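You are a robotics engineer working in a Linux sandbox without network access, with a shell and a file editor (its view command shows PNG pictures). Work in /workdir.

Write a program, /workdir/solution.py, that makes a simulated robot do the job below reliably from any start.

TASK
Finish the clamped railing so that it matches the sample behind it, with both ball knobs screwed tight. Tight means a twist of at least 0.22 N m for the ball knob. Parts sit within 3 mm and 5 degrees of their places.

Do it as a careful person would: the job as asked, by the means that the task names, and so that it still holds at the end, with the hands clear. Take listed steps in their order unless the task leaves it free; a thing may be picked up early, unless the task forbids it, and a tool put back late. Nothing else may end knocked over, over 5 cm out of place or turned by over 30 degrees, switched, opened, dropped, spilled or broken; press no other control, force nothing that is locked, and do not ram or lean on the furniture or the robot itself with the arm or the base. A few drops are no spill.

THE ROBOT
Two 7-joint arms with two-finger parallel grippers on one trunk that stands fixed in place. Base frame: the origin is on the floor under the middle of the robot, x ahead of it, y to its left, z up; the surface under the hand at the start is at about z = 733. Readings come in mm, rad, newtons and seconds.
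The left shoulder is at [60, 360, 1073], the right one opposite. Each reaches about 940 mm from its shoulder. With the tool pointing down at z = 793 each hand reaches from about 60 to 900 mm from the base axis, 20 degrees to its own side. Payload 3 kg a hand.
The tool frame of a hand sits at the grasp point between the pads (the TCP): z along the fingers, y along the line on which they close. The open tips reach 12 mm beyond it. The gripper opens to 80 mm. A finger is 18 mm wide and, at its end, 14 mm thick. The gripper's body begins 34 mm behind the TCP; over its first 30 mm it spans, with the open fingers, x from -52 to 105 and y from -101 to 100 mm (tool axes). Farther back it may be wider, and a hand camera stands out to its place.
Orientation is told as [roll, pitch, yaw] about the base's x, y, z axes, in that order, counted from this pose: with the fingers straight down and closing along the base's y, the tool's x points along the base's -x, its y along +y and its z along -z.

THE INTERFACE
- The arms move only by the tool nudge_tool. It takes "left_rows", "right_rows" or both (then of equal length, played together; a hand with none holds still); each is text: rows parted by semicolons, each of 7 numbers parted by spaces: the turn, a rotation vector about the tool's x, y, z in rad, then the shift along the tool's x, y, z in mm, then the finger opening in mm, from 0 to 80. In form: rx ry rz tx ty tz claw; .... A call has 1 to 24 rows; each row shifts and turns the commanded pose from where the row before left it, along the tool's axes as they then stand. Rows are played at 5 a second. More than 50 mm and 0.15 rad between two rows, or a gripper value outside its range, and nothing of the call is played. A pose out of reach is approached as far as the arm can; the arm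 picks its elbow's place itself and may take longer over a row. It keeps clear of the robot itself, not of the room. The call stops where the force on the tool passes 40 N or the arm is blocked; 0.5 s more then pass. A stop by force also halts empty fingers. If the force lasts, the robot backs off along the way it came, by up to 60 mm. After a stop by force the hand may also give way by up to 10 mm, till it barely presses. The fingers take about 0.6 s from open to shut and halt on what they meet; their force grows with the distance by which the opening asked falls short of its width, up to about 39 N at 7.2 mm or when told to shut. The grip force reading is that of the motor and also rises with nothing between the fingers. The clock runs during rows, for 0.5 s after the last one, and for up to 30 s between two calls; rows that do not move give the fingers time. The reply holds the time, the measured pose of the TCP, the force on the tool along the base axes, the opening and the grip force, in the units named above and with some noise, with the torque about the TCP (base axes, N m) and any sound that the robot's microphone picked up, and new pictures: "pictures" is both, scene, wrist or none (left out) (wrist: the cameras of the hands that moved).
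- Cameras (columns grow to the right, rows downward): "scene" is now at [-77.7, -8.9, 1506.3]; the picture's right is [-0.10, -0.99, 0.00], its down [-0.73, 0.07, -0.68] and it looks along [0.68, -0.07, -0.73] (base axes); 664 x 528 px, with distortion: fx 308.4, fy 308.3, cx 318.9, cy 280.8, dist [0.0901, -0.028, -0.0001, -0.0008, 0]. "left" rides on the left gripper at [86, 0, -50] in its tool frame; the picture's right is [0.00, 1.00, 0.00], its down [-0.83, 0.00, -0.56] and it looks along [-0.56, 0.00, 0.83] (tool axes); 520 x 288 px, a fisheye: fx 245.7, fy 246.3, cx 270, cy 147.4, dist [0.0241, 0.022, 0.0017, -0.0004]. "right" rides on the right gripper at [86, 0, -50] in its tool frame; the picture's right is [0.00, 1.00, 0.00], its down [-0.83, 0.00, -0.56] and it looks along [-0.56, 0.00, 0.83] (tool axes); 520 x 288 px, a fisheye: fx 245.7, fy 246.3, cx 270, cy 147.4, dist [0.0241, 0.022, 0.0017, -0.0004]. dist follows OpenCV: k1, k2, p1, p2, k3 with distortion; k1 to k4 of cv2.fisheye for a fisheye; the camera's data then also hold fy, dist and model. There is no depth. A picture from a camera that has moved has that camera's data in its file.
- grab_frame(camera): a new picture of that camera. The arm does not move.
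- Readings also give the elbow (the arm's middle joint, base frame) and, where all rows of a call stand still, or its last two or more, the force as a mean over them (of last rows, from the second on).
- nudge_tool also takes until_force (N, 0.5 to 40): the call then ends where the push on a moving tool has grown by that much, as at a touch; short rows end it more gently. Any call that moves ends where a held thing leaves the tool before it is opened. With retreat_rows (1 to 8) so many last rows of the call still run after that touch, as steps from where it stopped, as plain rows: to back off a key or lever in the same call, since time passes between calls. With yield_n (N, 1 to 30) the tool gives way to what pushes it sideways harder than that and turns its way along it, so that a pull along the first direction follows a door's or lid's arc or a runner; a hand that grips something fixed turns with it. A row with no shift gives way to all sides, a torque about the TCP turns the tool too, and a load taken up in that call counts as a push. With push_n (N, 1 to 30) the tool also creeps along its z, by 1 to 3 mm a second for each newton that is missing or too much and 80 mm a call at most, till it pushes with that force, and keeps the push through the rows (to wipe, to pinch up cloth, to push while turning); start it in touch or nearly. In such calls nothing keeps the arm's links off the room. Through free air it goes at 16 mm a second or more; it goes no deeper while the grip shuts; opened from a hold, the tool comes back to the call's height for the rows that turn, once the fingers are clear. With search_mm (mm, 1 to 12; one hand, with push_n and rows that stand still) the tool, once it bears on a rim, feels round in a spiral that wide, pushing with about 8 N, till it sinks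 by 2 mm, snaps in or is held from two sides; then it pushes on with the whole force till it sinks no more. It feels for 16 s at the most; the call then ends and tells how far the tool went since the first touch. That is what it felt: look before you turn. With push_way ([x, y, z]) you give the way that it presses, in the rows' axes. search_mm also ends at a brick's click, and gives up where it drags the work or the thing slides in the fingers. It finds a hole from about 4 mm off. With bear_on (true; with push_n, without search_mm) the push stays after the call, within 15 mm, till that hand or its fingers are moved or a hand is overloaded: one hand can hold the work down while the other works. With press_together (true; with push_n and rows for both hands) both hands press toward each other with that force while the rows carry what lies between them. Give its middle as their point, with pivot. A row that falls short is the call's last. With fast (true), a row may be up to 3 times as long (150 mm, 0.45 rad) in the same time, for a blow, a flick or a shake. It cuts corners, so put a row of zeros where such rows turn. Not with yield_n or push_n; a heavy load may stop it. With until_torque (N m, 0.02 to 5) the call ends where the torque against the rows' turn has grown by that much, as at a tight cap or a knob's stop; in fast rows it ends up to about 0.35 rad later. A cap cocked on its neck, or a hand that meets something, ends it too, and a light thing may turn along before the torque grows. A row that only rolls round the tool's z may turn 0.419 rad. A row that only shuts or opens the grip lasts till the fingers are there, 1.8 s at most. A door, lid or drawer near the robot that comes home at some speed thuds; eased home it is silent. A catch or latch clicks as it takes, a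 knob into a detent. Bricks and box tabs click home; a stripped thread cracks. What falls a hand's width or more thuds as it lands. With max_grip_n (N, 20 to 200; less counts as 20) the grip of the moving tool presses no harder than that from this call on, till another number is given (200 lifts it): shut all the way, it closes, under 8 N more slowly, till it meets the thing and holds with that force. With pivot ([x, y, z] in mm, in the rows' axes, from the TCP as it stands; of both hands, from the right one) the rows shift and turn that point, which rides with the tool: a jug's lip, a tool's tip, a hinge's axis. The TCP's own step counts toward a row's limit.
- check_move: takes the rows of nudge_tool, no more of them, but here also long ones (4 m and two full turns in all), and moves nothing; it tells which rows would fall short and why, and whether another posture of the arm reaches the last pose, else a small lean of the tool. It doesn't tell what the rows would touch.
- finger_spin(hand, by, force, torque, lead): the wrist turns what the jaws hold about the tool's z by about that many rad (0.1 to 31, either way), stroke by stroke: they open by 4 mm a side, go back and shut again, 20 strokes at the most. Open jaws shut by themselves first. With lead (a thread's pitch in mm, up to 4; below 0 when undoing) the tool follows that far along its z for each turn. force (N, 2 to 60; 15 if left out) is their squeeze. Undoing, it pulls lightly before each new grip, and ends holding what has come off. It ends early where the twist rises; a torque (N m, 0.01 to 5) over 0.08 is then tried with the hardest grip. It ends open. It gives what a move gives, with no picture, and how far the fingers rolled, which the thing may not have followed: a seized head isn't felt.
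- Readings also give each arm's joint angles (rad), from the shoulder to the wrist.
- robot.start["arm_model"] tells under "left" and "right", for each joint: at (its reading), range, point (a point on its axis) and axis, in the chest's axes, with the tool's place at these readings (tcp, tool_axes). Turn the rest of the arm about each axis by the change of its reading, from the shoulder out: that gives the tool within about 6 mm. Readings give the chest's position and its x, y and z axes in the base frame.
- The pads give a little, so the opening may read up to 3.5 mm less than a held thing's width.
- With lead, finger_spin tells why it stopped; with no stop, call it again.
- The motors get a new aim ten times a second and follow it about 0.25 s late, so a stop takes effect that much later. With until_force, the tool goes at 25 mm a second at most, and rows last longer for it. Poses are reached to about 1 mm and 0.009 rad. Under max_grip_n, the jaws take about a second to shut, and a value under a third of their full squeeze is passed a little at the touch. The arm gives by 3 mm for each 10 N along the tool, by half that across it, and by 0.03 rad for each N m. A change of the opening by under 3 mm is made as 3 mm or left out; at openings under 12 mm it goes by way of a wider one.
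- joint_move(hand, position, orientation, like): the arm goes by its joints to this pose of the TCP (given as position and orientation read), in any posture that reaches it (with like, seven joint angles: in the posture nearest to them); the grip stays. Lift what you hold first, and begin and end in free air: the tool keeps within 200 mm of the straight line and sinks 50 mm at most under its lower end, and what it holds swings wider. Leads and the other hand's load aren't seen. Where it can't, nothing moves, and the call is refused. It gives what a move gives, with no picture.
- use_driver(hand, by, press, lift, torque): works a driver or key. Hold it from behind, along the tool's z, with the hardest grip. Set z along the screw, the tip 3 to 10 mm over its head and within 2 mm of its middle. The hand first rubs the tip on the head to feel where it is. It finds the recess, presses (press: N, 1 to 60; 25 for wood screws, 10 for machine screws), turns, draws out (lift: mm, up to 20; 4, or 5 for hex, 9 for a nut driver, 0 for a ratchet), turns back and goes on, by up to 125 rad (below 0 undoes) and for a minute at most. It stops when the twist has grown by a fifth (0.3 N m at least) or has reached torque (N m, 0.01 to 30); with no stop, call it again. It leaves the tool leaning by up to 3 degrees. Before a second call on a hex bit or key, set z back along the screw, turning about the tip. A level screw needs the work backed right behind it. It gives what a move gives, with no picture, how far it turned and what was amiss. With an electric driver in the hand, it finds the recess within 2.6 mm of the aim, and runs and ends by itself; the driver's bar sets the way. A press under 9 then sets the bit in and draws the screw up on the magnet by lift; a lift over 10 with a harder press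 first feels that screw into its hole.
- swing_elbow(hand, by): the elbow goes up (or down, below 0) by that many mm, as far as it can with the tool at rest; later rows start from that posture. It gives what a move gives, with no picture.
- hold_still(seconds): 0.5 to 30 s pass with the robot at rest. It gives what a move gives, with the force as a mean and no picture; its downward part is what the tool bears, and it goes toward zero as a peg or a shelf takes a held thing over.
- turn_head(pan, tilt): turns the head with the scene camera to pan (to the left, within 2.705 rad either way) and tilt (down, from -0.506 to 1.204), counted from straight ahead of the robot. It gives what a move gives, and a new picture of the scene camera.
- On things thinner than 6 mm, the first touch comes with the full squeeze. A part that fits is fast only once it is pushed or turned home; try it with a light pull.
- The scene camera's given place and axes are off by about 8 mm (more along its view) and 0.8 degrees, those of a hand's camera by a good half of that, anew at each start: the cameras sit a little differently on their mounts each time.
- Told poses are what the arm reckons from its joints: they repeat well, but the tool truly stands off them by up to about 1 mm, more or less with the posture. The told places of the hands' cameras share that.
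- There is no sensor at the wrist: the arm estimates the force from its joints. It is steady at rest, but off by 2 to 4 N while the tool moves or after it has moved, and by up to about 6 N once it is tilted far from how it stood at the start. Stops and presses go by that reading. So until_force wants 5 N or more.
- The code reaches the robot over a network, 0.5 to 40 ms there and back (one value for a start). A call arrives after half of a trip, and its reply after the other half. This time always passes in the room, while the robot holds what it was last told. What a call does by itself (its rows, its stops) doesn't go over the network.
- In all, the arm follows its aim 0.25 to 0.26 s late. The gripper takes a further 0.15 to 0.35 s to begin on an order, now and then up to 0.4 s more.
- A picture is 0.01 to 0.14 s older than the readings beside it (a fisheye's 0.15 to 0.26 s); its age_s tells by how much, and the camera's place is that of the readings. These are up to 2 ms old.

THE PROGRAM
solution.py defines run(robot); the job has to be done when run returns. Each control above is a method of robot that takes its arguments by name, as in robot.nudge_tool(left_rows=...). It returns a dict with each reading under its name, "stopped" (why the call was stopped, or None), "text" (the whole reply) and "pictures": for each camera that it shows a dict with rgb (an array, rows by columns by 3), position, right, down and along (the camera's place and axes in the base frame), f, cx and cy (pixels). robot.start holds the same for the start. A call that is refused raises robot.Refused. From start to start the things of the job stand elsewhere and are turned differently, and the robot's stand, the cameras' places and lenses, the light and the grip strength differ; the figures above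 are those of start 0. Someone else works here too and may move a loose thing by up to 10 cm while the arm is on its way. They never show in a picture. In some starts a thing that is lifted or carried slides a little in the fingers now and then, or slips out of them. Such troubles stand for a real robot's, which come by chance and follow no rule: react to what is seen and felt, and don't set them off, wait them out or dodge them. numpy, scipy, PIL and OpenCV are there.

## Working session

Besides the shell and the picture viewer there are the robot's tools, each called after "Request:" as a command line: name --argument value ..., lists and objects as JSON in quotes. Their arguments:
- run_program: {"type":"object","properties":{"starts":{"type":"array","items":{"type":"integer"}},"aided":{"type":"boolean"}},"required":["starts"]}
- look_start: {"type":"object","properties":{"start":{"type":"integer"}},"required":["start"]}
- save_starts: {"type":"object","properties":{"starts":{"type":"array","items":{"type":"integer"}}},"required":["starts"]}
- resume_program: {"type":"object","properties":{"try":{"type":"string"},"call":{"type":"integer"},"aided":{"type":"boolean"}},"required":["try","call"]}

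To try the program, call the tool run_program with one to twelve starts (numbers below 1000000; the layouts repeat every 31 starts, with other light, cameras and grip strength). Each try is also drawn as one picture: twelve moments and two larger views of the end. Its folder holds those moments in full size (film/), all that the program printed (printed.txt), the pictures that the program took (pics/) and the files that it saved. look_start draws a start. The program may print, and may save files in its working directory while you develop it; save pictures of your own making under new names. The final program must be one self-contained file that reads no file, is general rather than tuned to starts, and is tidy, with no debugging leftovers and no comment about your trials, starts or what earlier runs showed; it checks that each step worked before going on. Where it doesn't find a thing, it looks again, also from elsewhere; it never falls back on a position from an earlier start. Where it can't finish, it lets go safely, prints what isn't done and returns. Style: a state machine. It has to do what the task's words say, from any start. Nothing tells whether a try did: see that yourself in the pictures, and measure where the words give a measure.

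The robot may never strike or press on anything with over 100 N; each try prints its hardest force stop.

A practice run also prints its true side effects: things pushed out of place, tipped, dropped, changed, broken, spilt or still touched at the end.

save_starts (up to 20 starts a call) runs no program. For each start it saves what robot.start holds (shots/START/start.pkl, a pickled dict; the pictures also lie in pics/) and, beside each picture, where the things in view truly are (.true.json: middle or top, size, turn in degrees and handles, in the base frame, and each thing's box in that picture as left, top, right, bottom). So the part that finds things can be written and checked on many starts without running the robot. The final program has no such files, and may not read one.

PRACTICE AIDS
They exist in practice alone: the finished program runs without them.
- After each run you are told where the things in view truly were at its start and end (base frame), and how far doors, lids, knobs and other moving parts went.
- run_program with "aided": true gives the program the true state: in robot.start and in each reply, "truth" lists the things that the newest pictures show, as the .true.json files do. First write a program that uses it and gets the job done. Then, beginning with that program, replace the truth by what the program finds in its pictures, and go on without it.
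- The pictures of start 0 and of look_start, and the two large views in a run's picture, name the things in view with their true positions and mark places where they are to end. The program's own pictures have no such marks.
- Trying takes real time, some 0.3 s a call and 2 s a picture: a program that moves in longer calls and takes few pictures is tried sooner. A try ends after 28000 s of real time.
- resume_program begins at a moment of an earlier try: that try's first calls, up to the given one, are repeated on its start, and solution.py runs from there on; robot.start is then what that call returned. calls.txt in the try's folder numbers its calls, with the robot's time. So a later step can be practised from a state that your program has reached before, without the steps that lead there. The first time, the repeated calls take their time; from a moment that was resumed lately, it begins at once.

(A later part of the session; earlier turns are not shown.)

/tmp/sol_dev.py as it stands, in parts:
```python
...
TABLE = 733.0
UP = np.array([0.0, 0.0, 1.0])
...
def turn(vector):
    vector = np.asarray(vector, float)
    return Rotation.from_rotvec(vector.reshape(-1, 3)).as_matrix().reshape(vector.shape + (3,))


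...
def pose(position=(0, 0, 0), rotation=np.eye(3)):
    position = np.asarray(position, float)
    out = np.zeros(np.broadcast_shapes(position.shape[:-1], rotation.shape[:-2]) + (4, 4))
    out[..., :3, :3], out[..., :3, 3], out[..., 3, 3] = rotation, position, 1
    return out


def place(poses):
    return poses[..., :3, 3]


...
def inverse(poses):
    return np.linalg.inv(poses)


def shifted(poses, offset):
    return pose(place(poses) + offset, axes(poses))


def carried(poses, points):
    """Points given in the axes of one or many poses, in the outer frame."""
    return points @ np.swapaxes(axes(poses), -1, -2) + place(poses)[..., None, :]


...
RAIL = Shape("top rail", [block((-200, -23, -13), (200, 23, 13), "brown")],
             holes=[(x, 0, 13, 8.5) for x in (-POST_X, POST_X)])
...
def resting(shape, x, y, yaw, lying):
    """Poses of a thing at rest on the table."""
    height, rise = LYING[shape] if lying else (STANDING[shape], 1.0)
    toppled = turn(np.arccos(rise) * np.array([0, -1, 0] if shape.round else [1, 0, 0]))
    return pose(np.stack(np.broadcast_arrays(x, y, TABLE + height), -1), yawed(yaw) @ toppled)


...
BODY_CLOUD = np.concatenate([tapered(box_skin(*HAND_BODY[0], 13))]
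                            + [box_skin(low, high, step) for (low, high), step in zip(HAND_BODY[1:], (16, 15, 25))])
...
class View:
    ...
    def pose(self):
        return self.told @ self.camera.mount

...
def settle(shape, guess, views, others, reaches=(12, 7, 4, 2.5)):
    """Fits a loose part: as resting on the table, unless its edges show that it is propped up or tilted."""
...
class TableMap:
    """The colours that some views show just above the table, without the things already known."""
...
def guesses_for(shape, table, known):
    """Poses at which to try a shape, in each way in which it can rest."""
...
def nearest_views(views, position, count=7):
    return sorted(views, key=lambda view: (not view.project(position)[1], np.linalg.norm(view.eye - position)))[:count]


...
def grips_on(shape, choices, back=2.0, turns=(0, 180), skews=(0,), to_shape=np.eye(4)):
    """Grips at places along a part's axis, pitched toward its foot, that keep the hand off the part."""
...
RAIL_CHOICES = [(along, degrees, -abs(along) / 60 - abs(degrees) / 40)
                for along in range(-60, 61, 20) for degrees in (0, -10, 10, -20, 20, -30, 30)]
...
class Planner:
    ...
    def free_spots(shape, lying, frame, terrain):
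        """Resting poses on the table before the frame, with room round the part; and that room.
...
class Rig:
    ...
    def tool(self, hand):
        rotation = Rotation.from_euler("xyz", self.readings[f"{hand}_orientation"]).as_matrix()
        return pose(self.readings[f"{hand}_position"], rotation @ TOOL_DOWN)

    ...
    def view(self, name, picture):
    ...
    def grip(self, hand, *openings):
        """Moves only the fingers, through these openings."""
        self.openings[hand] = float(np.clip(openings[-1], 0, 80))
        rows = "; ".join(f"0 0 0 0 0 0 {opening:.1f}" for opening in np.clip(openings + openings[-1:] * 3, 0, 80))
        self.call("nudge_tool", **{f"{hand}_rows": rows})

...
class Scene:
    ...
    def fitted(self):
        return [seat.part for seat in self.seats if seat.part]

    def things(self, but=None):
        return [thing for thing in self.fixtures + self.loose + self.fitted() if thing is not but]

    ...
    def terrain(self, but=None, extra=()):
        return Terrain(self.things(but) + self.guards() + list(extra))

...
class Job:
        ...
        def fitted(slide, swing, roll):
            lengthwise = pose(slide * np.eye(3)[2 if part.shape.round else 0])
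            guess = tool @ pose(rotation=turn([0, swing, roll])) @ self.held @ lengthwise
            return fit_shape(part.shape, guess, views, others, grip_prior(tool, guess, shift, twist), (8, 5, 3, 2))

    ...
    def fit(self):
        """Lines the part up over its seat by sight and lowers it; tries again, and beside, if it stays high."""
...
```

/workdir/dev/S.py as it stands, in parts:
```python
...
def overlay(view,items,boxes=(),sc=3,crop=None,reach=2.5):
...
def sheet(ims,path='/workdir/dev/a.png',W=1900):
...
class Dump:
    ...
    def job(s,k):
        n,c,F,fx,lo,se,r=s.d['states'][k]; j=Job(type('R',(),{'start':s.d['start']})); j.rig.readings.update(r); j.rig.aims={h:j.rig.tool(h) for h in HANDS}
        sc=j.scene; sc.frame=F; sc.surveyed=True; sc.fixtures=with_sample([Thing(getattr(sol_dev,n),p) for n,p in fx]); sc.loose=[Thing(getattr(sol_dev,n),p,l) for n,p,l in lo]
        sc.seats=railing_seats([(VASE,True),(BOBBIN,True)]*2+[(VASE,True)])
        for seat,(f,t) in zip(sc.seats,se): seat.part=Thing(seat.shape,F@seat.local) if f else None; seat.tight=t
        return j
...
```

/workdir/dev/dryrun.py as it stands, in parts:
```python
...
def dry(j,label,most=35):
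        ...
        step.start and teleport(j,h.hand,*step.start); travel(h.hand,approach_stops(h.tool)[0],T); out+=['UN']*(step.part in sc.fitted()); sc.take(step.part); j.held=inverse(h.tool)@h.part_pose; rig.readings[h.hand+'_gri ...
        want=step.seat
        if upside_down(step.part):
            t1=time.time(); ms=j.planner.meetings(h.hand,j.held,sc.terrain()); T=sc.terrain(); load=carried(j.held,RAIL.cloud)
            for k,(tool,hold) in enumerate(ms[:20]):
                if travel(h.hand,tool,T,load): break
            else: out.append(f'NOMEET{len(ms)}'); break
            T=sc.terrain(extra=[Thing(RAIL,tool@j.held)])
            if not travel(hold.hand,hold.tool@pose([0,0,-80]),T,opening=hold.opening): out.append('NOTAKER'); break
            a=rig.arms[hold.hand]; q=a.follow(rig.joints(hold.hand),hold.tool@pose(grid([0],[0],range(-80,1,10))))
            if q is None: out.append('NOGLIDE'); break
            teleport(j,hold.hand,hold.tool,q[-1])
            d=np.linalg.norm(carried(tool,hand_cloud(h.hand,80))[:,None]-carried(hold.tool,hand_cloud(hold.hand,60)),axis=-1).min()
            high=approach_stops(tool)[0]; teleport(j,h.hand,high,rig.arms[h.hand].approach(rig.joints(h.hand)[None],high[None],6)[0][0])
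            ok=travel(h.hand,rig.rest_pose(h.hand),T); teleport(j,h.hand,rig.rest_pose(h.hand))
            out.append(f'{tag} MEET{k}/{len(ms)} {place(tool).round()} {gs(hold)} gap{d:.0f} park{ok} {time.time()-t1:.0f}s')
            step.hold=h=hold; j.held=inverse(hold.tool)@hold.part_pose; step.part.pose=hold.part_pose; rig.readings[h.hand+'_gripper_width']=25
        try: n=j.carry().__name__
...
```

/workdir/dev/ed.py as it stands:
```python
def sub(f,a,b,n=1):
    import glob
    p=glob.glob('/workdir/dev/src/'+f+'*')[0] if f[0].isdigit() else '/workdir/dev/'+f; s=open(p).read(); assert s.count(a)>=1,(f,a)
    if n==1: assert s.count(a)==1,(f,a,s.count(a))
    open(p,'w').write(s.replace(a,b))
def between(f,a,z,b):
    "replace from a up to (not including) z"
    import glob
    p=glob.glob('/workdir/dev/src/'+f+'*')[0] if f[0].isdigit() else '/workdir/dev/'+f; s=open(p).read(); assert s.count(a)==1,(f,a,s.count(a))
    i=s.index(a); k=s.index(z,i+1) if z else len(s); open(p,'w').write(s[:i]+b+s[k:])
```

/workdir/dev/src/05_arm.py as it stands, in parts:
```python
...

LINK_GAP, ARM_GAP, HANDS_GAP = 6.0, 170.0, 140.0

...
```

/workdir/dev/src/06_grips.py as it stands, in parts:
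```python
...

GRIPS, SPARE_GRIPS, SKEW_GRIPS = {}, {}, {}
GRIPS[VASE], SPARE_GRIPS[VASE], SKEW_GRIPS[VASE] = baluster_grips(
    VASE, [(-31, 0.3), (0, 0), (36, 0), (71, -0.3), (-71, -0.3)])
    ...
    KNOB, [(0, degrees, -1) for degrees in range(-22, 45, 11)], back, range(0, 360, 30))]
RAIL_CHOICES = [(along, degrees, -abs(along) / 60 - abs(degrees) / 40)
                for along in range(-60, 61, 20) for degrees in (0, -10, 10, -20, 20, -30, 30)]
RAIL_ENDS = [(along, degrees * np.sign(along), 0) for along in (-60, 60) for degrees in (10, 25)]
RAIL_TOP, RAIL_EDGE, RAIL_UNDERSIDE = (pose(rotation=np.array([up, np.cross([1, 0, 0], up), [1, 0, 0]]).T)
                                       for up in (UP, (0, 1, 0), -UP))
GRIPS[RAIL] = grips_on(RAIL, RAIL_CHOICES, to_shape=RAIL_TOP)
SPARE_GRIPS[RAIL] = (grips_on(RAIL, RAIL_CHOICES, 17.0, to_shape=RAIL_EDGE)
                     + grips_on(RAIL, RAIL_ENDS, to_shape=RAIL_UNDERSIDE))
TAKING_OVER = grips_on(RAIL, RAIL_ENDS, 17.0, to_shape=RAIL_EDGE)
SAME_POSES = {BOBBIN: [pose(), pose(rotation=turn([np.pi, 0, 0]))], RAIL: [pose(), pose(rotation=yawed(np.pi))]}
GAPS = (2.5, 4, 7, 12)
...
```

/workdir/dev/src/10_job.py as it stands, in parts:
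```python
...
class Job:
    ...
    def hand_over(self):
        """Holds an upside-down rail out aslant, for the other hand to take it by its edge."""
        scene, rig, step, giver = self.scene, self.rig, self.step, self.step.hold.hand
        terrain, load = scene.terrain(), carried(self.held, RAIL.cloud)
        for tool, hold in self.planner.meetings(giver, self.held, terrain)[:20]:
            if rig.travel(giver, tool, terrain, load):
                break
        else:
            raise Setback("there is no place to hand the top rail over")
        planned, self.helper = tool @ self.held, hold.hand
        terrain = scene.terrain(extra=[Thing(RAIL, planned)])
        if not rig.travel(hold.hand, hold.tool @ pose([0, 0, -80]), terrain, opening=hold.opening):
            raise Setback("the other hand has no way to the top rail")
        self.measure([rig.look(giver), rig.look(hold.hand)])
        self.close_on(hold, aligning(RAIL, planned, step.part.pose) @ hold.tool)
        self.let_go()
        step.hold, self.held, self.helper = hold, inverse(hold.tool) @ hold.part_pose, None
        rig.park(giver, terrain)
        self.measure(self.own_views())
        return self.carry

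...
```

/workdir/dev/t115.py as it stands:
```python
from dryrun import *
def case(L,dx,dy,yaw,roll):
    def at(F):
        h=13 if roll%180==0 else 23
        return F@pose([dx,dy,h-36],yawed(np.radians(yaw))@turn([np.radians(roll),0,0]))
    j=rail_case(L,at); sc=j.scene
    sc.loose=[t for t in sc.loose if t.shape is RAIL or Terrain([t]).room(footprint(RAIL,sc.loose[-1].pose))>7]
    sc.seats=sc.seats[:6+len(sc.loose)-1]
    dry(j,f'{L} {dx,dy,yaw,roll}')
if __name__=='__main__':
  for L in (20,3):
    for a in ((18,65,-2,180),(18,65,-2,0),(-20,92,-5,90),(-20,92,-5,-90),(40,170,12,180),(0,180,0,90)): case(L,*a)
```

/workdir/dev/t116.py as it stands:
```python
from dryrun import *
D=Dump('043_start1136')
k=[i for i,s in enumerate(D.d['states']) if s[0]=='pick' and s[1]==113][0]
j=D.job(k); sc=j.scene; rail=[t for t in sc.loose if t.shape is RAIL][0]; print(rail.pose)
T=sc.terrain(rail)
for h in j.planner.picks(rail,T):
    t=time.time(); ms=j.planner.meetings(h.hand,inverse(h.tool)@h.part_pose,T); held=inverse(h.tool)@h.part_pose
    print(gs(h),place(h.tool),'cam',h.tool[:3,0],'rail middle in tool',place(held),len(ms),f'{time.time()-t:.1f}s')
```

```bash
cd /workdir/dev; export OMP_NUM_THREADS=1 OPENBLAS_NUM_THREADS=1; cat > e209.py <<'EOF'
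from ed import *
between('06','RAIL_CHOICES = [','SAME_POSES = ','''RAIL_CHOICES = [(along, degrees, -abs(along) / 60 - abs(degrees) / 40)
                for along in range(-60, 61, 20) for degrees in (0, -10, 10, -20, 20, -30, 30)]
RAIL_TOP, RAIL_EDGE, RAIL_UNDERSIDE = (pose(rotation=np.array([up, np.cross([1, 0, 0], up), [1, 0, 0]]).T)
                                       for up in (UP, (0, 1, 0), -UP))
GRIPS[RAIL] = grips_on(RAIL, RAIL_CHOICES, to_shape=RAIL_TOP)
SPARE_GRIPS[RAIL] = grips_on(RAIL, RAIL_CHOICES, 17.0, to_shape=RAIL_EDGE) + sharing_grips(2.0, RAIL_UNDERSIDE)
TAKING_OVER = sharing_grips(17.0, RAIL_EDGE)
''')
sub('06','''GRIPS, SPARE_GRIPS, SKEW_GRIPS = {}, {}, {}
''','''def sharing_grips(back, face):
    """Grips off the rail's middle, with the hand's camera outward, that leave room for the other hand."""
    choices = [(along, degrees * np.sign(along), 0) for along in (-50, 50) for degrees in (10, 25)]
    return [grip for grip in grips_on(RAIL, choices, back, to_shape=face) if inverse(grip.tool)[0, 3] < 0]


GRIPS, SPARE_GRIPS, SKEW_GRIPS = {}, {}, {}
''')
EOF
python3 e209.py; sed -n '/c1277\] SURVEY/,$p' ../runs/043_start1136/log.txt | cut -c1-170 | head -20; cat > t117.py <<'EOF'
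from dryrun import *
D=Dump('043_start1136'); n=len(D.d['views']); print(n,[v[0] for v in D.d['views'][-16:]])
k=[i for i,s in enumerate(D.d['states']) if s[0]=='pick' and s[1]==1296][0]
j=D.job(k); sc=j.scene; rail=[t for t in sc.loose if t.shape is RAIL][0]; print(rail.pose)
views=[D.view(i) for i in range(n-13,n-5)]
sheet([overlay(v,[(RAIL,rail.pose)],sc.things(rail),sc=2,crop=25) for v in [D.view(i) for i in range(n-13,n-1)]])
known=sc.fixtures+sc.fitted(); table=TableMap(views,place(sc.frame),known)
for g in guesses_for(RAIL,table,known):
    f=settle(RAIL,g,nearest_views(views,place(g)),known); print('  ',place(g),g[:3,2],'->',place(f.pose),f.pose[:3,0],f.pose[:3,2],round(f.support,2),f.count)
EOF
timeout 300 python3 t117.py
```

```text
[3503s c1277] SURVEY
[3539s c1295] CHOOSE
[3539s c1296] PICK top rail [579.2 -44.4 756.4] r(-60,-10,t-3)o70s2.2   
[3547s c1298]       fit#358 refit RAIL [417] sup 0.95 n 82 err 2.3 moved [2.3 1.1 0. ] 3.3
[3550s c1300]       fit#359 refit RAIL [417, 418] sup 0.96 n 127 err 1.6 moved [-0.8 -0.2  0.1] 1.3
[3561s c1306]       fit#360 fitted RAIL [419] sup 1.00 n 25 err 1.5 moved [ 1.1 -0.2 -0.3] 4.7
[3561s c1306] HAND_OVER
[3561s c1306] SETBACK there is no place to hand the top rail over
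[3561s c1306] BACK_OFF
[3567s c1308]     nudge_tool right {'until_force': 20} -> stopped in row 2 (right hand): the held thing left the tool; the commanded pose is now the measured one [596.4  
[3569s c1310] SETBACK the top rail has left the fingers
[3569s c1310] BACK_OFF
[3576s c1313] GIVE_UP
421 ['right', 'right', 'right', 'right', 'scene', 'left', 'left', 'left', 'right', 'right', 'right', 'scene', 'right', 'right', 'right', 'right']
[[  0.28   0.96   0.06 579.15]
 [  0.96  -0.28   0.04 -44.42]
 [  0.05   0.05  -1.   756.45]
 [  0.     0.     0.     1.  ]]
   [578.54 -45.64 746.  ] [0. 0. 1.] -> [579.16 -44.41 756.46] [0.28 0.96 0.05] [-0.06 -0.04  1.  ] 0.7 723
   [569.54 -75.64 746.  ] [0. 0. 1.] -> [569.32 -83.01 747.3 ] [ 0.29  0.96 -0.  ] [-0.  0.  1.] 0.27 295
   [587.54 -15.64 746.  ] [0. 0. 1.] -> [587.32 -16.67 757.74] [0.28 0.96 0.05] [-0.11 -0.02  0.99] 0.48 486
   [575.54 -45.64 756.  ] [ 0.95 -0.31  0.  ] -> [573.06 -41.2  755.99] [ 0.28  0.96 -0.01] [ 0.96 -0.28  0.  ] 0.29 250
   [584.54 -15.64 756.  ] [ 0.95 -0.31  0.  ] -> [580.92 -14.32 755.7 ] [ 0.28  0.96 -0.01] [ 0.96 -0.28  0.  ] 0.26 213
```

View /workdir/dev/a.png

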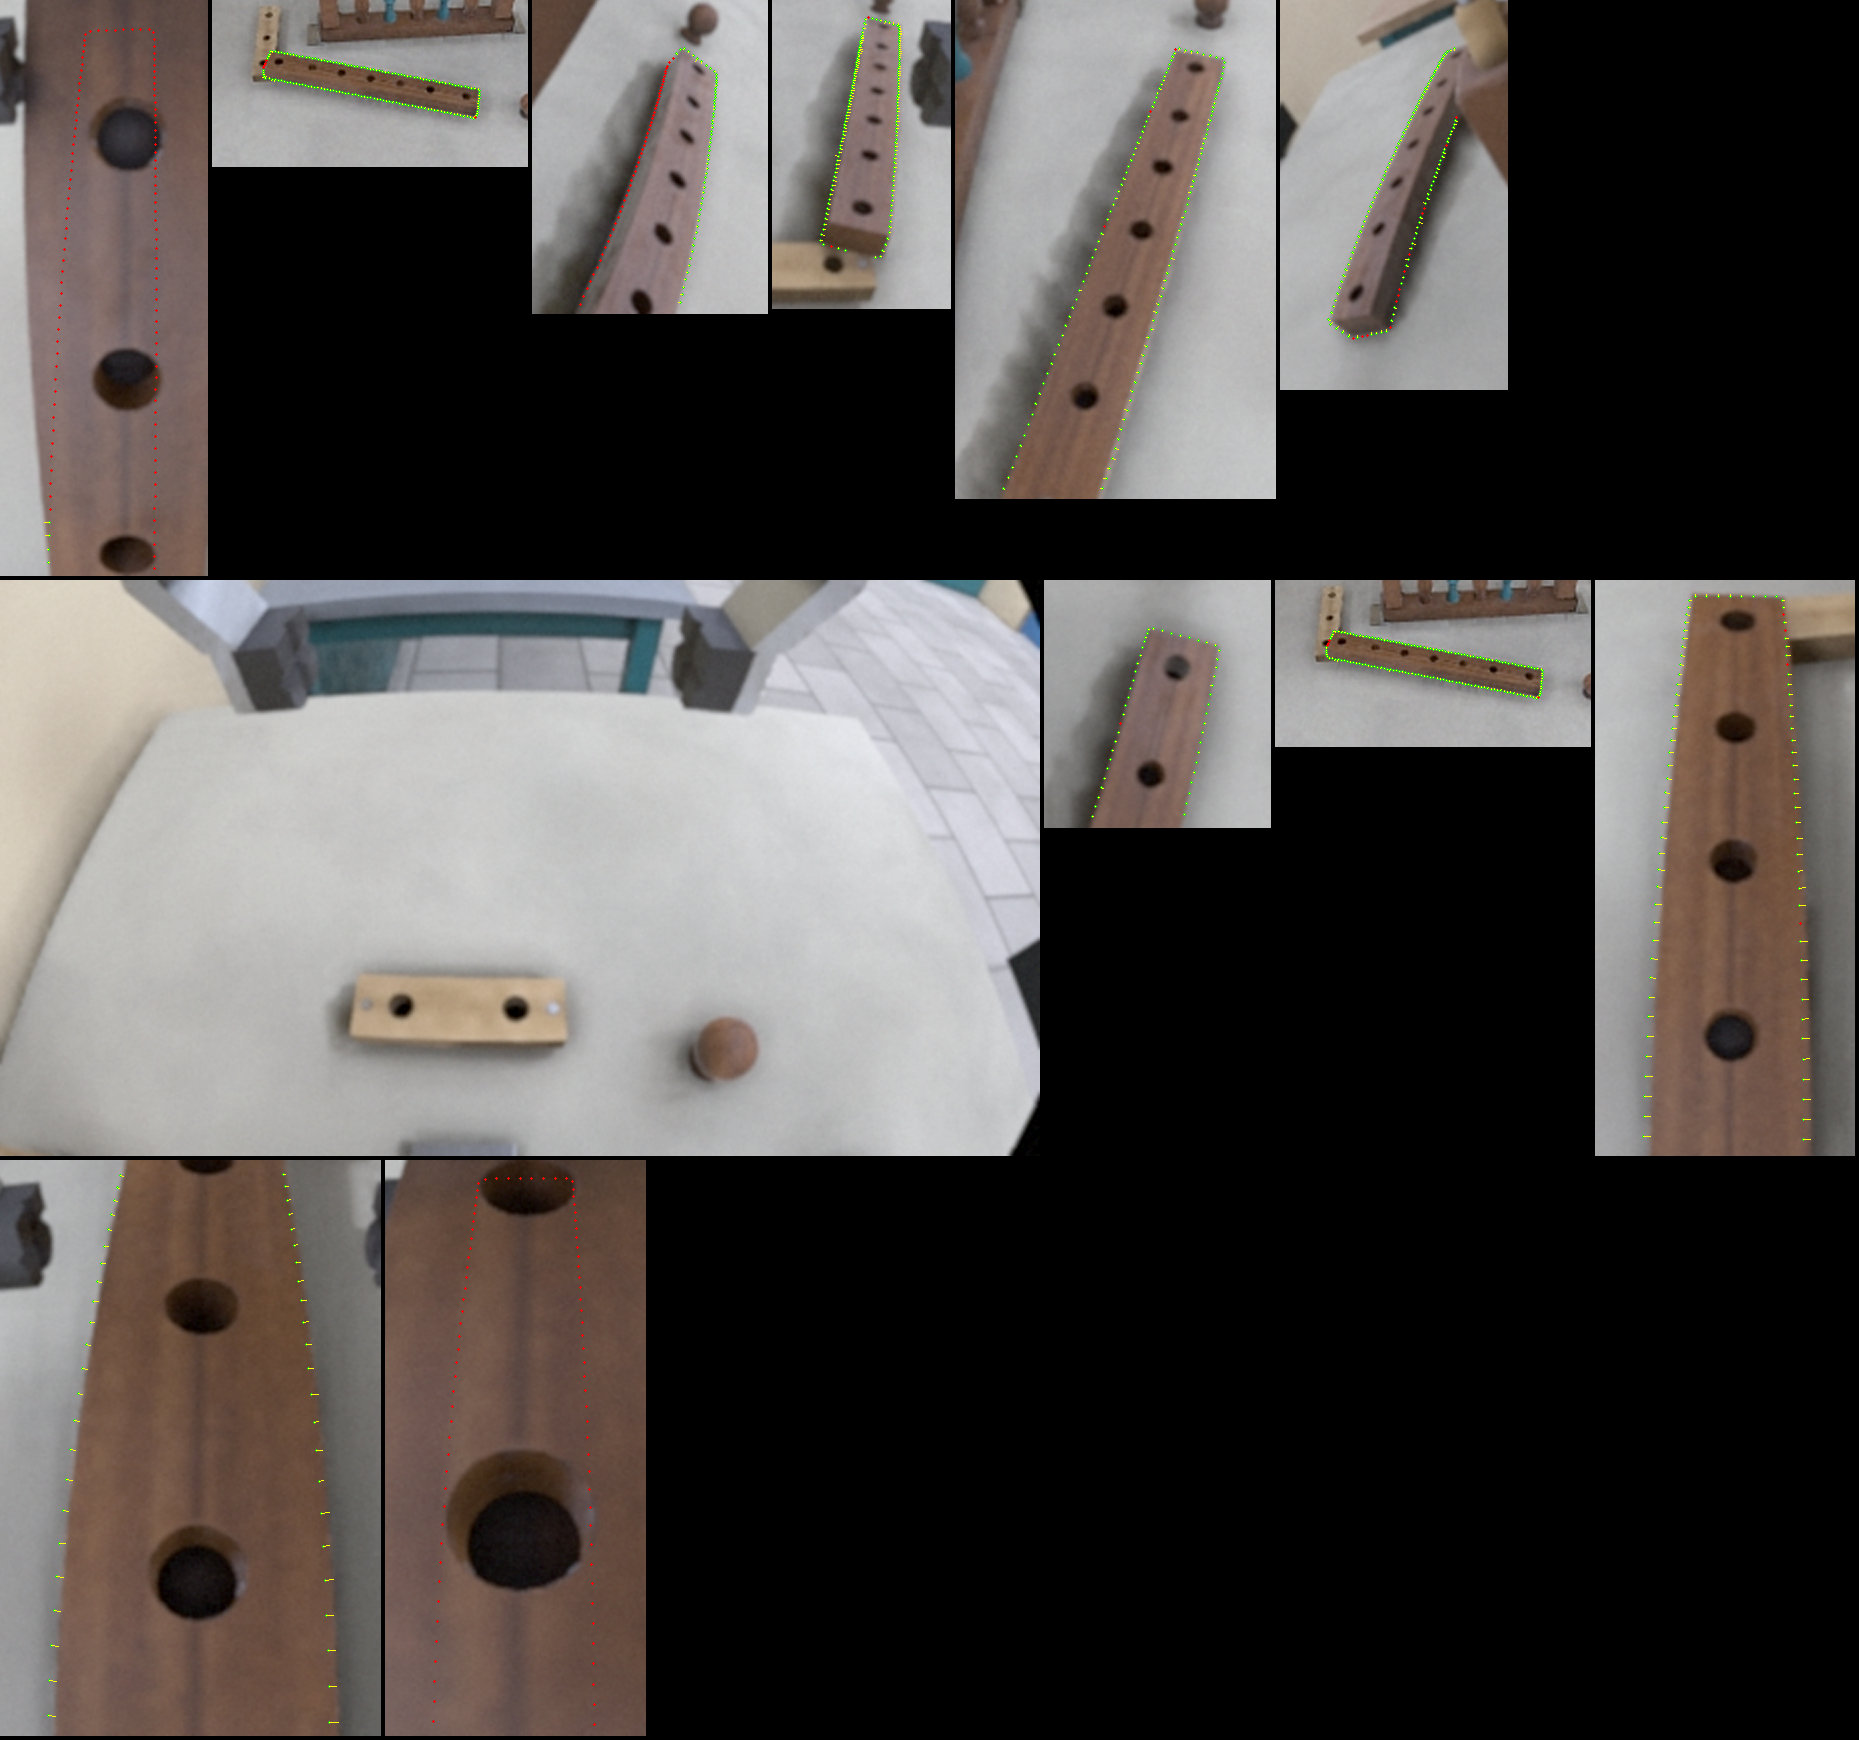

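```bash
cd /workdir/dev; export OMP_NUM_THREADS=1 OPENBLAS_NUM_THREADS=1; timeout 200 python3 t116.py; cat > t118.py <<'EOF'
from t115 import *
for L in (20,):
    for a in ((18,65,-2,180),(-20,92,-5,90),(40,170,12,180),(-140,200,-25,180),(150,150,40,180)): case(L,*a)
EOF
timeout 250 python3 t118.py; echo "Job.MOST_SETBACKS = 4" > tail_few.py
```

```text
[[   0.21    0.98    0.    568.71]
 [   0.98   -0.21   -0.   -108.25]
 [  -0.      0.     -1.    746.33]
 [   0.      0.      0.      1.  ]]
l(-50,-10,t0)o70s2.2 [579.39 -58.75 749.92] cam [ 0.21  0.96 -0.17] rail middle in tool [-49.24  -0.    12.34] 0 1.9s
l(50,10,t0)o70s2.2 [579.39 -58.75 749.92] cam [ 0.21  0.96 -0.17] rail middle in tool [-49.24   0.    12.34] 0 1.9s
r(-50,-10,t-0)o70s2.2 [ 558.03 -157.73  749.91] cam [-0.21 -0.96 -0.17] rail middle in tool [-49.24  -0.    12.31] 0 1.9s
r(50,10,t-0)o70s2.2 [ 558.03 -157.73  749.91] cam [-0.21 -0.96 -0.17] rail middle in tool [-49.24   0.    12.31] 0 1.9s
l(50,25,t0)o60s1.1 [579.73 -57.14 751.21] cam [ 0.19  0.89 -0.42] rail middle in tool [-45.32   0.    26.53] 70 1.8s
l(-50,-25,t0)o60s1.1 [579.73 -57.14 751.21] cam [ 0.19  0.89 -0.42] rail middle in tool [-45.32   0.    26.53] 70 1.8s
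r(-50,-25,t-0)o60s1.0 [ 557.68 -159.34  751.21] cam [-0.19 -0.89 -0.42] rail middle in tool [-45.32   0.    26.5 ] 70 1.8s
r(50,25,t-0)o60s1.0 [ 557.68 -159.34  751.21] cam [-0.19 -0.89 -0.42] rail middle in tool [-45.32  -0.    26.5 ] 70 1.8s
20 (18, 65, -2, 180) SHOVE[-90.  -0.]tor(0,-21,t0)o0s2.0 NOMEET0 3s
20 (-20, 92, -5, 90) SHOVE[-90.  -0.]tor(0,0,t0)o0s2.5 tol(0,0,t0)o50s1.3_[ 540. -191.] TIP tor> bar> bar> DONE 3s
20 (40, 170, 12, 180) NOMEET0 2s
20 (-140, 200, -25, 180) NOMEET0 2s
20 (150, 150, 40, 180) NOMEET0 2s
```

```bash
cd /workdir/dev; export OMP_NUM_THREADS=1 OPENBLAS_NUM_THREADS=1; sed -i 's/LINK_GAP, ARM_GAP, HANDS_GAP = 6.0, 170.0, 140.0/LINK_GAP, ARM_GAP, HANDS_GAP = 6.0, 170.0, 120.0/' src/05_arm.py; timeout 200 python3 t116.py | cut -c1-140; timeout 250 python3 t118.py; cd ..; python3 dev/build.py tail_log tail_state tail_few
```

```text
[[   0.21    0.98    0.    568.71]
 [   0.98   -0.21   -0.   -108.25]
 [  -0.      0.     -1.    746.33]
 [   0.      0.      0.      1.  ]]
l(-50,-10,t0)o70s2.2 [579.39 -58.75 749.92] cam [ 0.21  0.96 -0.17] rail middle in tool [-49.24  -0.    12.34] 79 1.8s
l(50,10,t0)o70s2.2 [579.39 -58.75 749.92] cam [ 0.21  0.96 -0.17] rail middle in tool [-49.24   0.    12.34] 79 1.8s
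r(-50,-10,t-0)o70s2.2 [ 558.03 -157.73  749.91] cam [-0.21 -0.96 -0.17] rail middle in tool [-49.24  -0.    12.31] 79 1.8s
r(50,10,t-0)o70s2.2 [ 558.03 -157.73  749.91] cam [-0.21 -0.96 -0.17] rail middle in tool [-49.24   0.    12.31] 79 1.8s
l(50,25,t0)o60s1.1 [579.73 -57.14 751.21] cam [ 0.19  0.89 -0.42] rail middle in tool [-45.32   0.    26.53] 73 1.8s
l(-50,-25,t0)o60s1.1 [579.73 -57.14 751.21] cam [ 0.19  0.89 -0.42] rail middle in tool [-45.32   0.    26.53] 73 1.7s
r(-50,-25,t-0)o60s1.0 [ 557.68 -159.34  751.21] cam [-0.19 -0.89 -0.42] rail middle in tool [-45.32   0.    26.5 ] 73 1.7s
r(50,25,t-0)o60s1.0 [ 557.68 -159.34  751.21] cam [-0.19 -0.89 -0.42] rail middle in tool [-45.32  -0.    26.5 ] 73 1.7s
20 (18, 65, -2, 180) SHOVE[-90.  -0.]tor(0,-21,t0)o0s2.0 NOTAKER 3s
20 (-20, 92, -5, 90) SHOVE[-90.  -0.]tor(0,0,t0)o0s2.5 tol(0,0,t0)o50s1.3_[ 540. -191.] TIP tor> bar> bar> DONE 3s
20 (40, 170, 12, 180) NOTAKER 3s
20 (-140, 200, -25, 180) NOTAKER 3s
20 (150, 150, 40, 180) NOTAKER 3s
2690 lines
```

```bash
cd /workdir/dev; export OMP_NUM_THREADS=1 OPENBLAS_NUM_THREADS=1; sed -i 's/pose(\[0, 0, -80\])/pose([0, 0, -120])/' src/10_job.py; sed -i 's/pose(\[0,0,-80\])/pose([0,0,-120])/; s/range(-80,1,10)/range(-120,1,10)/' dryrun.py;  timeout 250 python3 t118.py; cd ..; python3 dev/build.py tail_log tail_state tail_few
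```

```text
20 (18, 65, -2, 180) SHOVE[-90.  -0.]tor(0,-21,t0)o0s2.0 tol(-50,-10,t0)o70s2.2 MEET0/78 [ 549.  112. 1024.] r(50,10,t-45)o50s0.5 gap53 parkTrue 2s tol(-50,-10,t0)o70s2.2_[510.   9.] TIP tor> bar> bar> DONE 5s
20 (-20, 92, -5, 90) SHOVE[-90.  -0.]tor(0,0,t0)o0s2.5 tol(0,0,t0)o50s1.3_[ 540. -191.] TIP tor> bar> bar> DONE 3s
20 (40, 170, 12, 180) tol(-50,-10,t0)o70s2.2 MEET0/78 [ 549.  112. 1024.] r(50,10,t-45)o50s0.5 gap53 parkTrue 2s tol(-50,-10,t0)o70s2.2_[510.   9.] TIP tor> bar> bar> DONE 4s
20 (-140, 200, -25, 180) tol(-50,-10,t0)o70s2.2 MEET0/78 [ 549.  112. 1024.] r(50,10,t-45)o50s0.5 gap53 parkTrue 2s tol(-50,-10,t0)o70s2.2_[510.   9.] TIP tor> bar> DONE 4s
20 (150, 150, 40, 180) tol(-50,-10,t0)o70s2.3 MEET0/78 [ 549.  112. 1024.] r(50,10,t-45)o50s0.5 gap53 parkTrue 2s tol(-50,-10,t0)o70s2.3_[510.   9.] TIP tor> bar> bar> DONE 4s
2690 lines
```

Request:
resume_program --try "043_start1136" --call 361

```text
start 1136: the program ran to its end; ended at 1725 s after 266 calls; force stops 0; side effects: none; picture: runs/044_start1136/film.png
truly, at the start (base frame, mm): brown vase baluster middle [811.0, -13.0, 749.0], turned -168.0 degrees; teal bobbin baluster middle [710.0, -460.0, 828.0], turned -90.0 degrees; brown vase baluster middle [727.0, 108.0, 749.0], turned 95.0 degrees; teal bobbin baluster middle [780.0, -460.0, 828.0], turned -90.0 degrees; brown vase baluster middle [734.0, 255.0, 749.0], turned -78.0 degrees; top rail middle [613.0, -137.0, 746.0], turned -101.0 degrees; ball knob middle [505.0, -327.0, 757.0], turned -77.0 degrees; ball knob middle [583.0, -428.0, 757.0], turned -71.0 degrees
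truly, at the end (base frame, mm): brown vase baluster middle [739.0, -151.0, 844.0], turned 114.0 degrees; teal bobbin baluster middle [740.0, -95.0, 844.0], turned -39.0 degrees; brown vase baluster middle [739.0, -262.0, 844.0], turned 41.0 degrees; teal bobbin baluster middle [740.0, -207.0, 844.0], turned -48.0 degrees; brown vase baluster middle [740.0, -38.0, 844.0], turned 139.0 degrees; top rail middle [739.0, -150.0, 932.0], turned -90.0 degrees; ball knob middle [740.0, -328.0, 969.0], turned -85.0 degrees; ball knob middle [740.0, 28.0, 969.0], turned -50.0 degrees
Setback: there is no place for the top rail.
Setback: there is no place for the top rail.
The railing is finished and both ball knobs are tight.
```

```bash
cd /workdir; sed -n '/SHOVE top rail/,/PICK ball/p' runs/044_start1136/log.txt | sed 's/; the commanded pose[^[]*//' | cut -c1-230
```

```text
[926s c65] SHOVE top rail [ 674.4 -169.3  745.9] r(0,-21,t0)o0s2.0   (array([-90. ,   0.2,  -0.2]), array([-90. ,   0.2,  -0.2]))
[931s c67]       fit#15 refit RAIL [25] sup 0.97 n 95 err 2.2 moved [ 1.8 -2.3  0.1] 3.2
[934s c69]       fit#16 refit RAIL [25, 26] sup 0.98 n 158 err 1.2 moved [0.2 1.  0.1] 1.3
[936s c70]     q [0.18, 0.65, 0.06, 2.0, -0.75, 0.17, 0.94] solve [0.45, 0.64, -0.17, 2.05, -0.21, 0.1, 0.54]
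[938s c71]       glide [ 680.5 -170.6  778.4] at [ 679.7 -170.5  777.9] F [-1.4  0.1  2.6]
[940s c72]     nudge_tool right {'until_force': 8} -> stopped in row 7 (right hand): the force on the tool changed by as much as was asked[ 679.9 -170.7  773.7] F [-2.8 -0.7  4.6] w 0.0   
[940s c72]       glide [ 680.5 -170.6  762.4] at [ 679.9 -170.7  773.7] F [-2.8 -0.7  4.6]
[951s c76]       fit#17 refit RAIL [27] sup 0.94 n 144 err 1.8 moved [-5.2  2.8  0. ] 16.6
[951s c76] CHOOSE
[957s c80] PICK top rail [ 589.  -167.6  745.9] l(-50,-10,t-0)o70s2.2   
[962s c82]       fit#18 refit RAIL [29] sup 0.97 n 101 err 4.6 moved [ 1.1  4.9 -0.1] 5.7
[966s c84]       fit#19 refit RAIL [29, 30] sup 0.90 n 157 err 3.9 moved [ 1.1  7.9 -0.5] 8.8
[977s c90]       fit#20 fitted RAIL [31] sup 1.00 n 16 err 1.5 moved [ 1.7 -0.2 -1.4] 3.7
[977s c90] HAND_OVER
[987s c94]       fit#21 fitted RAIL [32, 33] sup 0.38 n 47 err 1.5 moved [0.2 0.  0.6] 1.4
[987s c94]       fit#22 fitted RAIL [32, 33] sup 0.38 n 47 err 1.5 moved [-6.   3.8 -6.6] 49.8
[987s c94]       fit#23 fitted RAIL [32, 33] sup 0.21 n 26 err 1.5 moved [ 4.7 -4.9  6.3] 47.1
[987s c94]       fit#24 fitted RAIL [32, 33] sup 0.00 n 0 err 1.5 moved [ 0.2 -0.   0.1] 0.5
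[987s c94]       fit#25 fitted RAIL [32, 33] sup 0.01 n 1 err 1.5 moved [ 0.3 -0.8  0.6] 4.5
[987s c94]       fit#26 fitted RAIL [32, 33] sup 0.01 n 1 err 2.9 moved [ 0.4 -0.2 -0.2] 3.0
[987s c94]       fit#27 fitted RAIL [32, 33] sup 0.01 n 2 err 2.4 moved [-0.1  0.9 -0.3] 2.9
[987s c94]       fit#28 fitted RAIL [32, 33] sup 0.00 n 0 err 2.9 moved [-0.  0.  0.] 0.0
[987s c94]       fit#29 fitted RAIL [32, 33] sup 0.01 n 1 err 2.9 moved [-0.1  0.1  0. ] 1.7
[987s c94]       fit#30 fitted RAIL [32, 33] sup 0.00 n 0 err 2.9 moved [-0.  0.  0.] 0.1
[987s c94]       fit#31 fitted RAIL [32, 33] sup 0.00 n 0 err 2.9 moved [0.  0.1 0.1] 0.2
[987s c94]       fit#32 fitted RAIL [32, 33] sup 0.38 n 49 err 1.5 moved [ 0.1 -0.2  0.5] 1.3
[987s c94]       fit#33 fitted RAIL [32, 33] sup 0.39 n 50 err 1.5 moved [-4.7  3.  -5.3] 47.9
[987s c94]       fit#34 fitted RAIL [32, 33] sup 0.18 n 23 err 1.5 moved [ 3.4 -4.3  5.1] 45.4
[987s c94]       fit#35 fitted RAIL [32, 33] sup 0.02 n 2 err 1.5 moved [ 1.2 -0.2 -0.2] 12.1
[987s c94]       fit#36 fitted RAIL [32, 33] sup 0.02 n 2 err 1.5 moved [ 0.2 -0.4  0.3] 1.4
[987s c94]       fit#37 fitted RAIL [32, 33] sup 0.01 n 1 err 2.5 moved [0. 0. 0.] 0.3
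[987s c94]       fit#38 fitted RAIL [32, 33] sup 0.01 n 1 err 1.5 moved [-0.3  1.2 -0.2] 2.9
[987s c94]       fit#39 fitted RAIL [32, 33] sup 0.00 n 0 err 2.5 moved [-0.1  0.1  0.1] 0.6
[987s c94]       fit#40 fitted RAIL [32, 33] sup 0.01 n 1 err 2.3 moved [ 0.2  0.3 -1.2] 16.0
[987s c94]       fit#41 fitted RAIL [32, 33] sup 0.00 n 0 err 2.5 moved [-0.  0.  0.] 0.1
[987s c94]       fit#42 fitted RAIL [32, 33] sup 0.01 n 2 err 2.3 moved [-0.3 -0.6 -0.1] 0.8
[987s c94]       fit#43 fitted RAIL [32, 33] sup 0.39 n 47 err 1.5 moved [ 0.1 -0.   0.6] 1.6
[987s c94]       fit#44 fitted RAIL [32, 33] sup 0.39 n 47 err 1.5 moved [-7.4  4.2 -8. ] 51.8
[987s c94]       fit#45 fitted RAIL [32, 33] sup 0.24 n 51 err 1.5 moved [-3.   3.8 -5.7] 12.5
[987s c94]       fit#46 fitted RAIL [32, 33] sup 0.04 n 5 err 1.9 moved [-1.  0. -2.] 20.1
[987s c94]       fit#47 fitted RAIL [32, 33] sup 0.00 n 0 err 3.4 moved [ 0.  -0.1  0. ] 0.1
[987s c94]       fit#48 fitted RAIL [32, 33] sup 0.01 n 1 err 3.4 moved [-0. -0.  0.] 0.3
[987s c94]       fit#49 fitted RAIL [32, 33] sup 0.01 n 2 err 3.0 moved [ 0.1 -0.4  0. ] 1.8
[987s c94]       fit#50 fitted RAIL [32, 33] sup 0.00 n 0 err 3.4 moved [-0.1  0.   0. ] 0.5
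[987s c94]       fit#51 fitted RAIL [32, 33] sup 0.01 n 1 err 3.3 moved [ 0.2 -0.5 -0.6] 6.5
[987s c94]       fit#52 fitted RAIL [32, 33] sup 0.00 n 0 err 3.3 moved [ 0.1  0.1 -0. ] 0.7
[987s c94]       fit#53 fitted RAIL [32, 33] sup 0.00 n 0 err 3.3 moved [0.  0.2 0.1] 0.2
[1010s c102]       fit#54 fitted RAIL [34] sup 1.00 n 25 err 1.5 moved [-0.8  0.6  2.5] 3.6
[1010s c102] CARRY
[1010s c102] SETBACK there is no place for the top rail
[1010s c102] BACK_OFF
[1014s c105]       fit#55 fitted RAIL [35] sup 1.00 n 24 err 1.5 moved [-0.  -0.  -0.1] 0.4
[1014s c105] CARRY
[1014s c105] SETBACK there is no place for the top rail
[1014s c105] BACK_OFF
[1018s c108]       fit#56 fitted RAIL [36] sup 1.00 n 26 err 1.5 moved [ 0.1 -0.1  0.1] 0.3
[1018s c108] SET_FREE
[1032s c113] SURVEY
[1069s c131] CHOOSE
[1069s c132] PICK top rail [499.6  95.9 746.1] r(-50,-10,t0)o70s2.3   
[1075s c134]       fit#57 refit RAIL [45] sup 1.00 n 115 err 3.8 moved [ 0.7 -1.   0. ] 2.0
[1079s c136]       fit#58 refit RAIL [45, 46] sup 1.00 n 188 err 2.6 moved [ 0.9 -0.6  0. ] 2.1
[1090s c142]       fit#59 fitted RAIL [47] sup 1.00 n 26 err 1.5 moved [ 0.9 -0.5  0.6] 1.3
[1090s c142] HAND_OVER
[1101s c146]       fit#60 fitted RAIL [48, 49] sup 0.95 n 87 err 1.4 moved [ 0.3 -0.2  0.2] 0.5
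[1123s c154]       fit#61 fitted RAIL [50] sup 1.00 n 17 err 1.5 moved [0.7 0.2 1.2] 3.6
[1123s c154] CARRY
[1129s c155] LAY_DOWN top rail [ 520.9  -69.3 1021.2] l(-50,-10,t-37)o51s1.2   
[1129s c156]       fit#62 fitted RAIL [51] sup 0.90 n 26 err 1.5 moved [-0.1  0.2 -0.8] 2.6
[1132s c158]     nudge_tool left {'until_force': 8} -> stopped in row 9 (left hand): the force on the tool changed by as much as was asked[502.9 -22.2 772.2] F [-1.   0.3  4.3] w 26.1   
[1132s c158]     lower -> -0.7
[1139s c161] SURVEY
[1179s c180] CHOOSE
[1179s c181] PICK top rail [493.1 -74.7 746.2] r(0,0,t-0)o70s2.3 seat  
[1186s c183]       fit#63 refit RAIL [60] sup 1.00 n 124 err 2.6 moved [2.8 2.5 0.1] 4.8
[1189s c185]       fit#64 refit RAIL [60, 61] sup 0.99 n 175 err 1.8 moved [-0.6 -0.6 -0.1] 1.4
[1200s c191]       fit#65 fitted RAIL [62] sup 1.00 n 26 err 1.5 moved [ 1.  -0.2  0.6] 2.0
[1200s c191] CARRY
[1203s c192] FIT top rail [497.2 -73.  842.5] r(0,0,t-0)o71s2.4 seat  
[1207s c195]       fit#66 anchor FRAME [63] sup 0.00 n 0 err inf moved [0. 0. 0.] 0.0
[1207s c195]       fit#67 anchor FRAME [64] sup 0.86 n 83 err 1.0 moved [ 0.5 -0.8  0.3] 1.0
[1207s c195]       fit#68 fitted RAIL [63, 64] sup 0.85 n 86 err 0.6 moved [-0.1 -1.7 -0.2] 2.1
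[1212s c197]     lower -> -0.1
[1212s c197] RELEASE
[1219s c202]       fit#69 anchor FRAME [65] sup 0.00 n 0 err inf moved [0. 0. 0.] 0.0
[1219s c202]       fit#70 anchor FRAME [66] sup 0.82 n 71 err 1.0 moved [ 0.4 -0.3  0.2] 0.6
[1219s c202]       fit#71 confirm RAIL [65, 66] sup 0.81 n 159 err 1.3 moved [ 0.2  0.6 -0.7] 1.5
[1219s c202] CHOOSE
[1227s c205] PICK ball knob [ 503.1 -326.7  761.5] r(0,90,t-0)o63s2.8 seat  
```

View /workdir/runs/044_start1136/film.png

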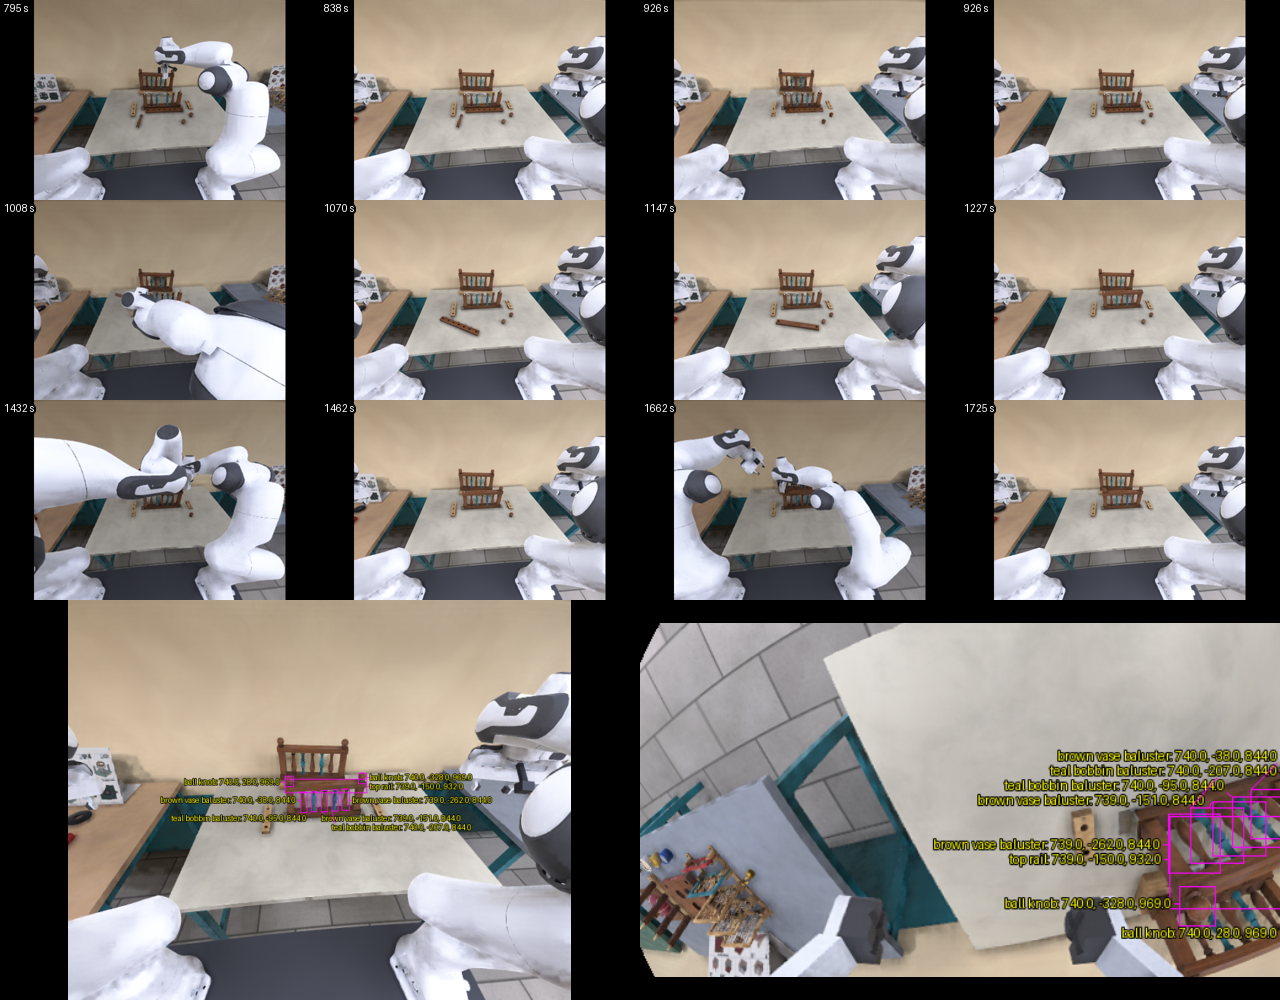

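```bash
cd /workdir/dev; export OMP_NUM_THREADS=1 OPENBLAS_NUM_THREADS=1; cat > t119.py <<'EOF'
from dryrun import *
for tilt in (0.65,0.62,0.6):
  for back in (17,19,21):
    at=resting(RAIL,500,0,0,True)@pose(rotation=turn([-tilt,0,0])); at=shifted(at,(TABLE-carried(at,RAIL.cloud)[:,2].min())*UP)
    print(tilt,back,round(at[2,3]-TABLE-23,1),[(round(np.degrees(g.pitch)),round(carried(at@g.tool,BODY_CLOUD)[:,2].min()-TABLE,1)) for g in sharing_grips(back,RAIL_EDGE)+grips_on(RAIL,[(0,0,0)],back,turns=[0],to_shape=RAIL_EDGE)])
D=Dump('044_start1136')
k=[i for i,s in enumerate(D.d['states']) if s[0]=='carry' and s[1]==102][0]
j=D.job(k); sh,g,p,vs,b=D.fit(54); tool=j.rig.tool('right'); held=inverse(tool)@p; print(held, inverse(tool)@g)
spots,room=j.planner.free_spots(RAIL,True,j.scene.frame,j.scene.terrain()); print(len(spots),carried(spots[0]@inverse(held),BODY_CLOUD)[:,2].min()-TABLE)
sheet([overlay(D.view(i),[(RAIL,D.fit(21)[1])],[],sc=1.7) for i in (32,33)]+[overlay(D.view(i),[(RAIL,D.fit(60)[2])],[],sc=1.7) for i in (48,49)]+[overlay(D.view(34),[(RAIL,p)],[],sc=1.7)])
EOF
timeout 300 python3 t119.py
```

```text
0.65 17 3.2 [(-10, np.float64(4.6)), (10, np.float64(4.6)), (0, np.float64(8.1))]
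0.65 19 3.2 [(-10, np.float64(6.1)), (10, np.float64(6.1)), (0, np.float64(9.7))]
0.65 21 3.2 [(-10, np.float64(7.7)), (10, np.float64(7.7)), (0, np.float64(11.3))]
0.62 17 3.3 [(-10, np.float64(7.8)), (10, np.float64(7.8)), (0, np.float64(11.5))]
0.62 19 3.3 [(-10, np.float64(9.4)), (10, np.float64(9.4)), (0, np.float64(13.1))]
0.62 21 3.3 [(-10, np.float64(11.0)), (10, np.float64(11.0)), (0, np.float64(14.7))]
0.6 17 3.3 [(-10, np.float64(10.0)), (10, np.float64(10.0)), (0, np.float64(13.7))]
0.6 19 3.3 [(-10, np.float64(11.6)), (10, np.float64(11.6)), (0, np.float64(15.4))]
0.6 21 3.3 [(-10, np.float64(13.2)), (10, np.float64(13.2)), (0, np.float64(17.0))]
[[  0.99  -0.17   0.   -49.74]
 [ -0.    -0.     1.    -1.04]
 [ -0.17  -0.99  -0.    23.26]
 [  0.     0.     0.     1.  ]] [[  0.98  -0.17  -0.   -49.24]
 [  0.     0.     1.     0.  ]
 [ -0.17  -0.98   0.    25.68]
 [  0.     0.     0.     1.  ]]
232 2.7553749561304812
```

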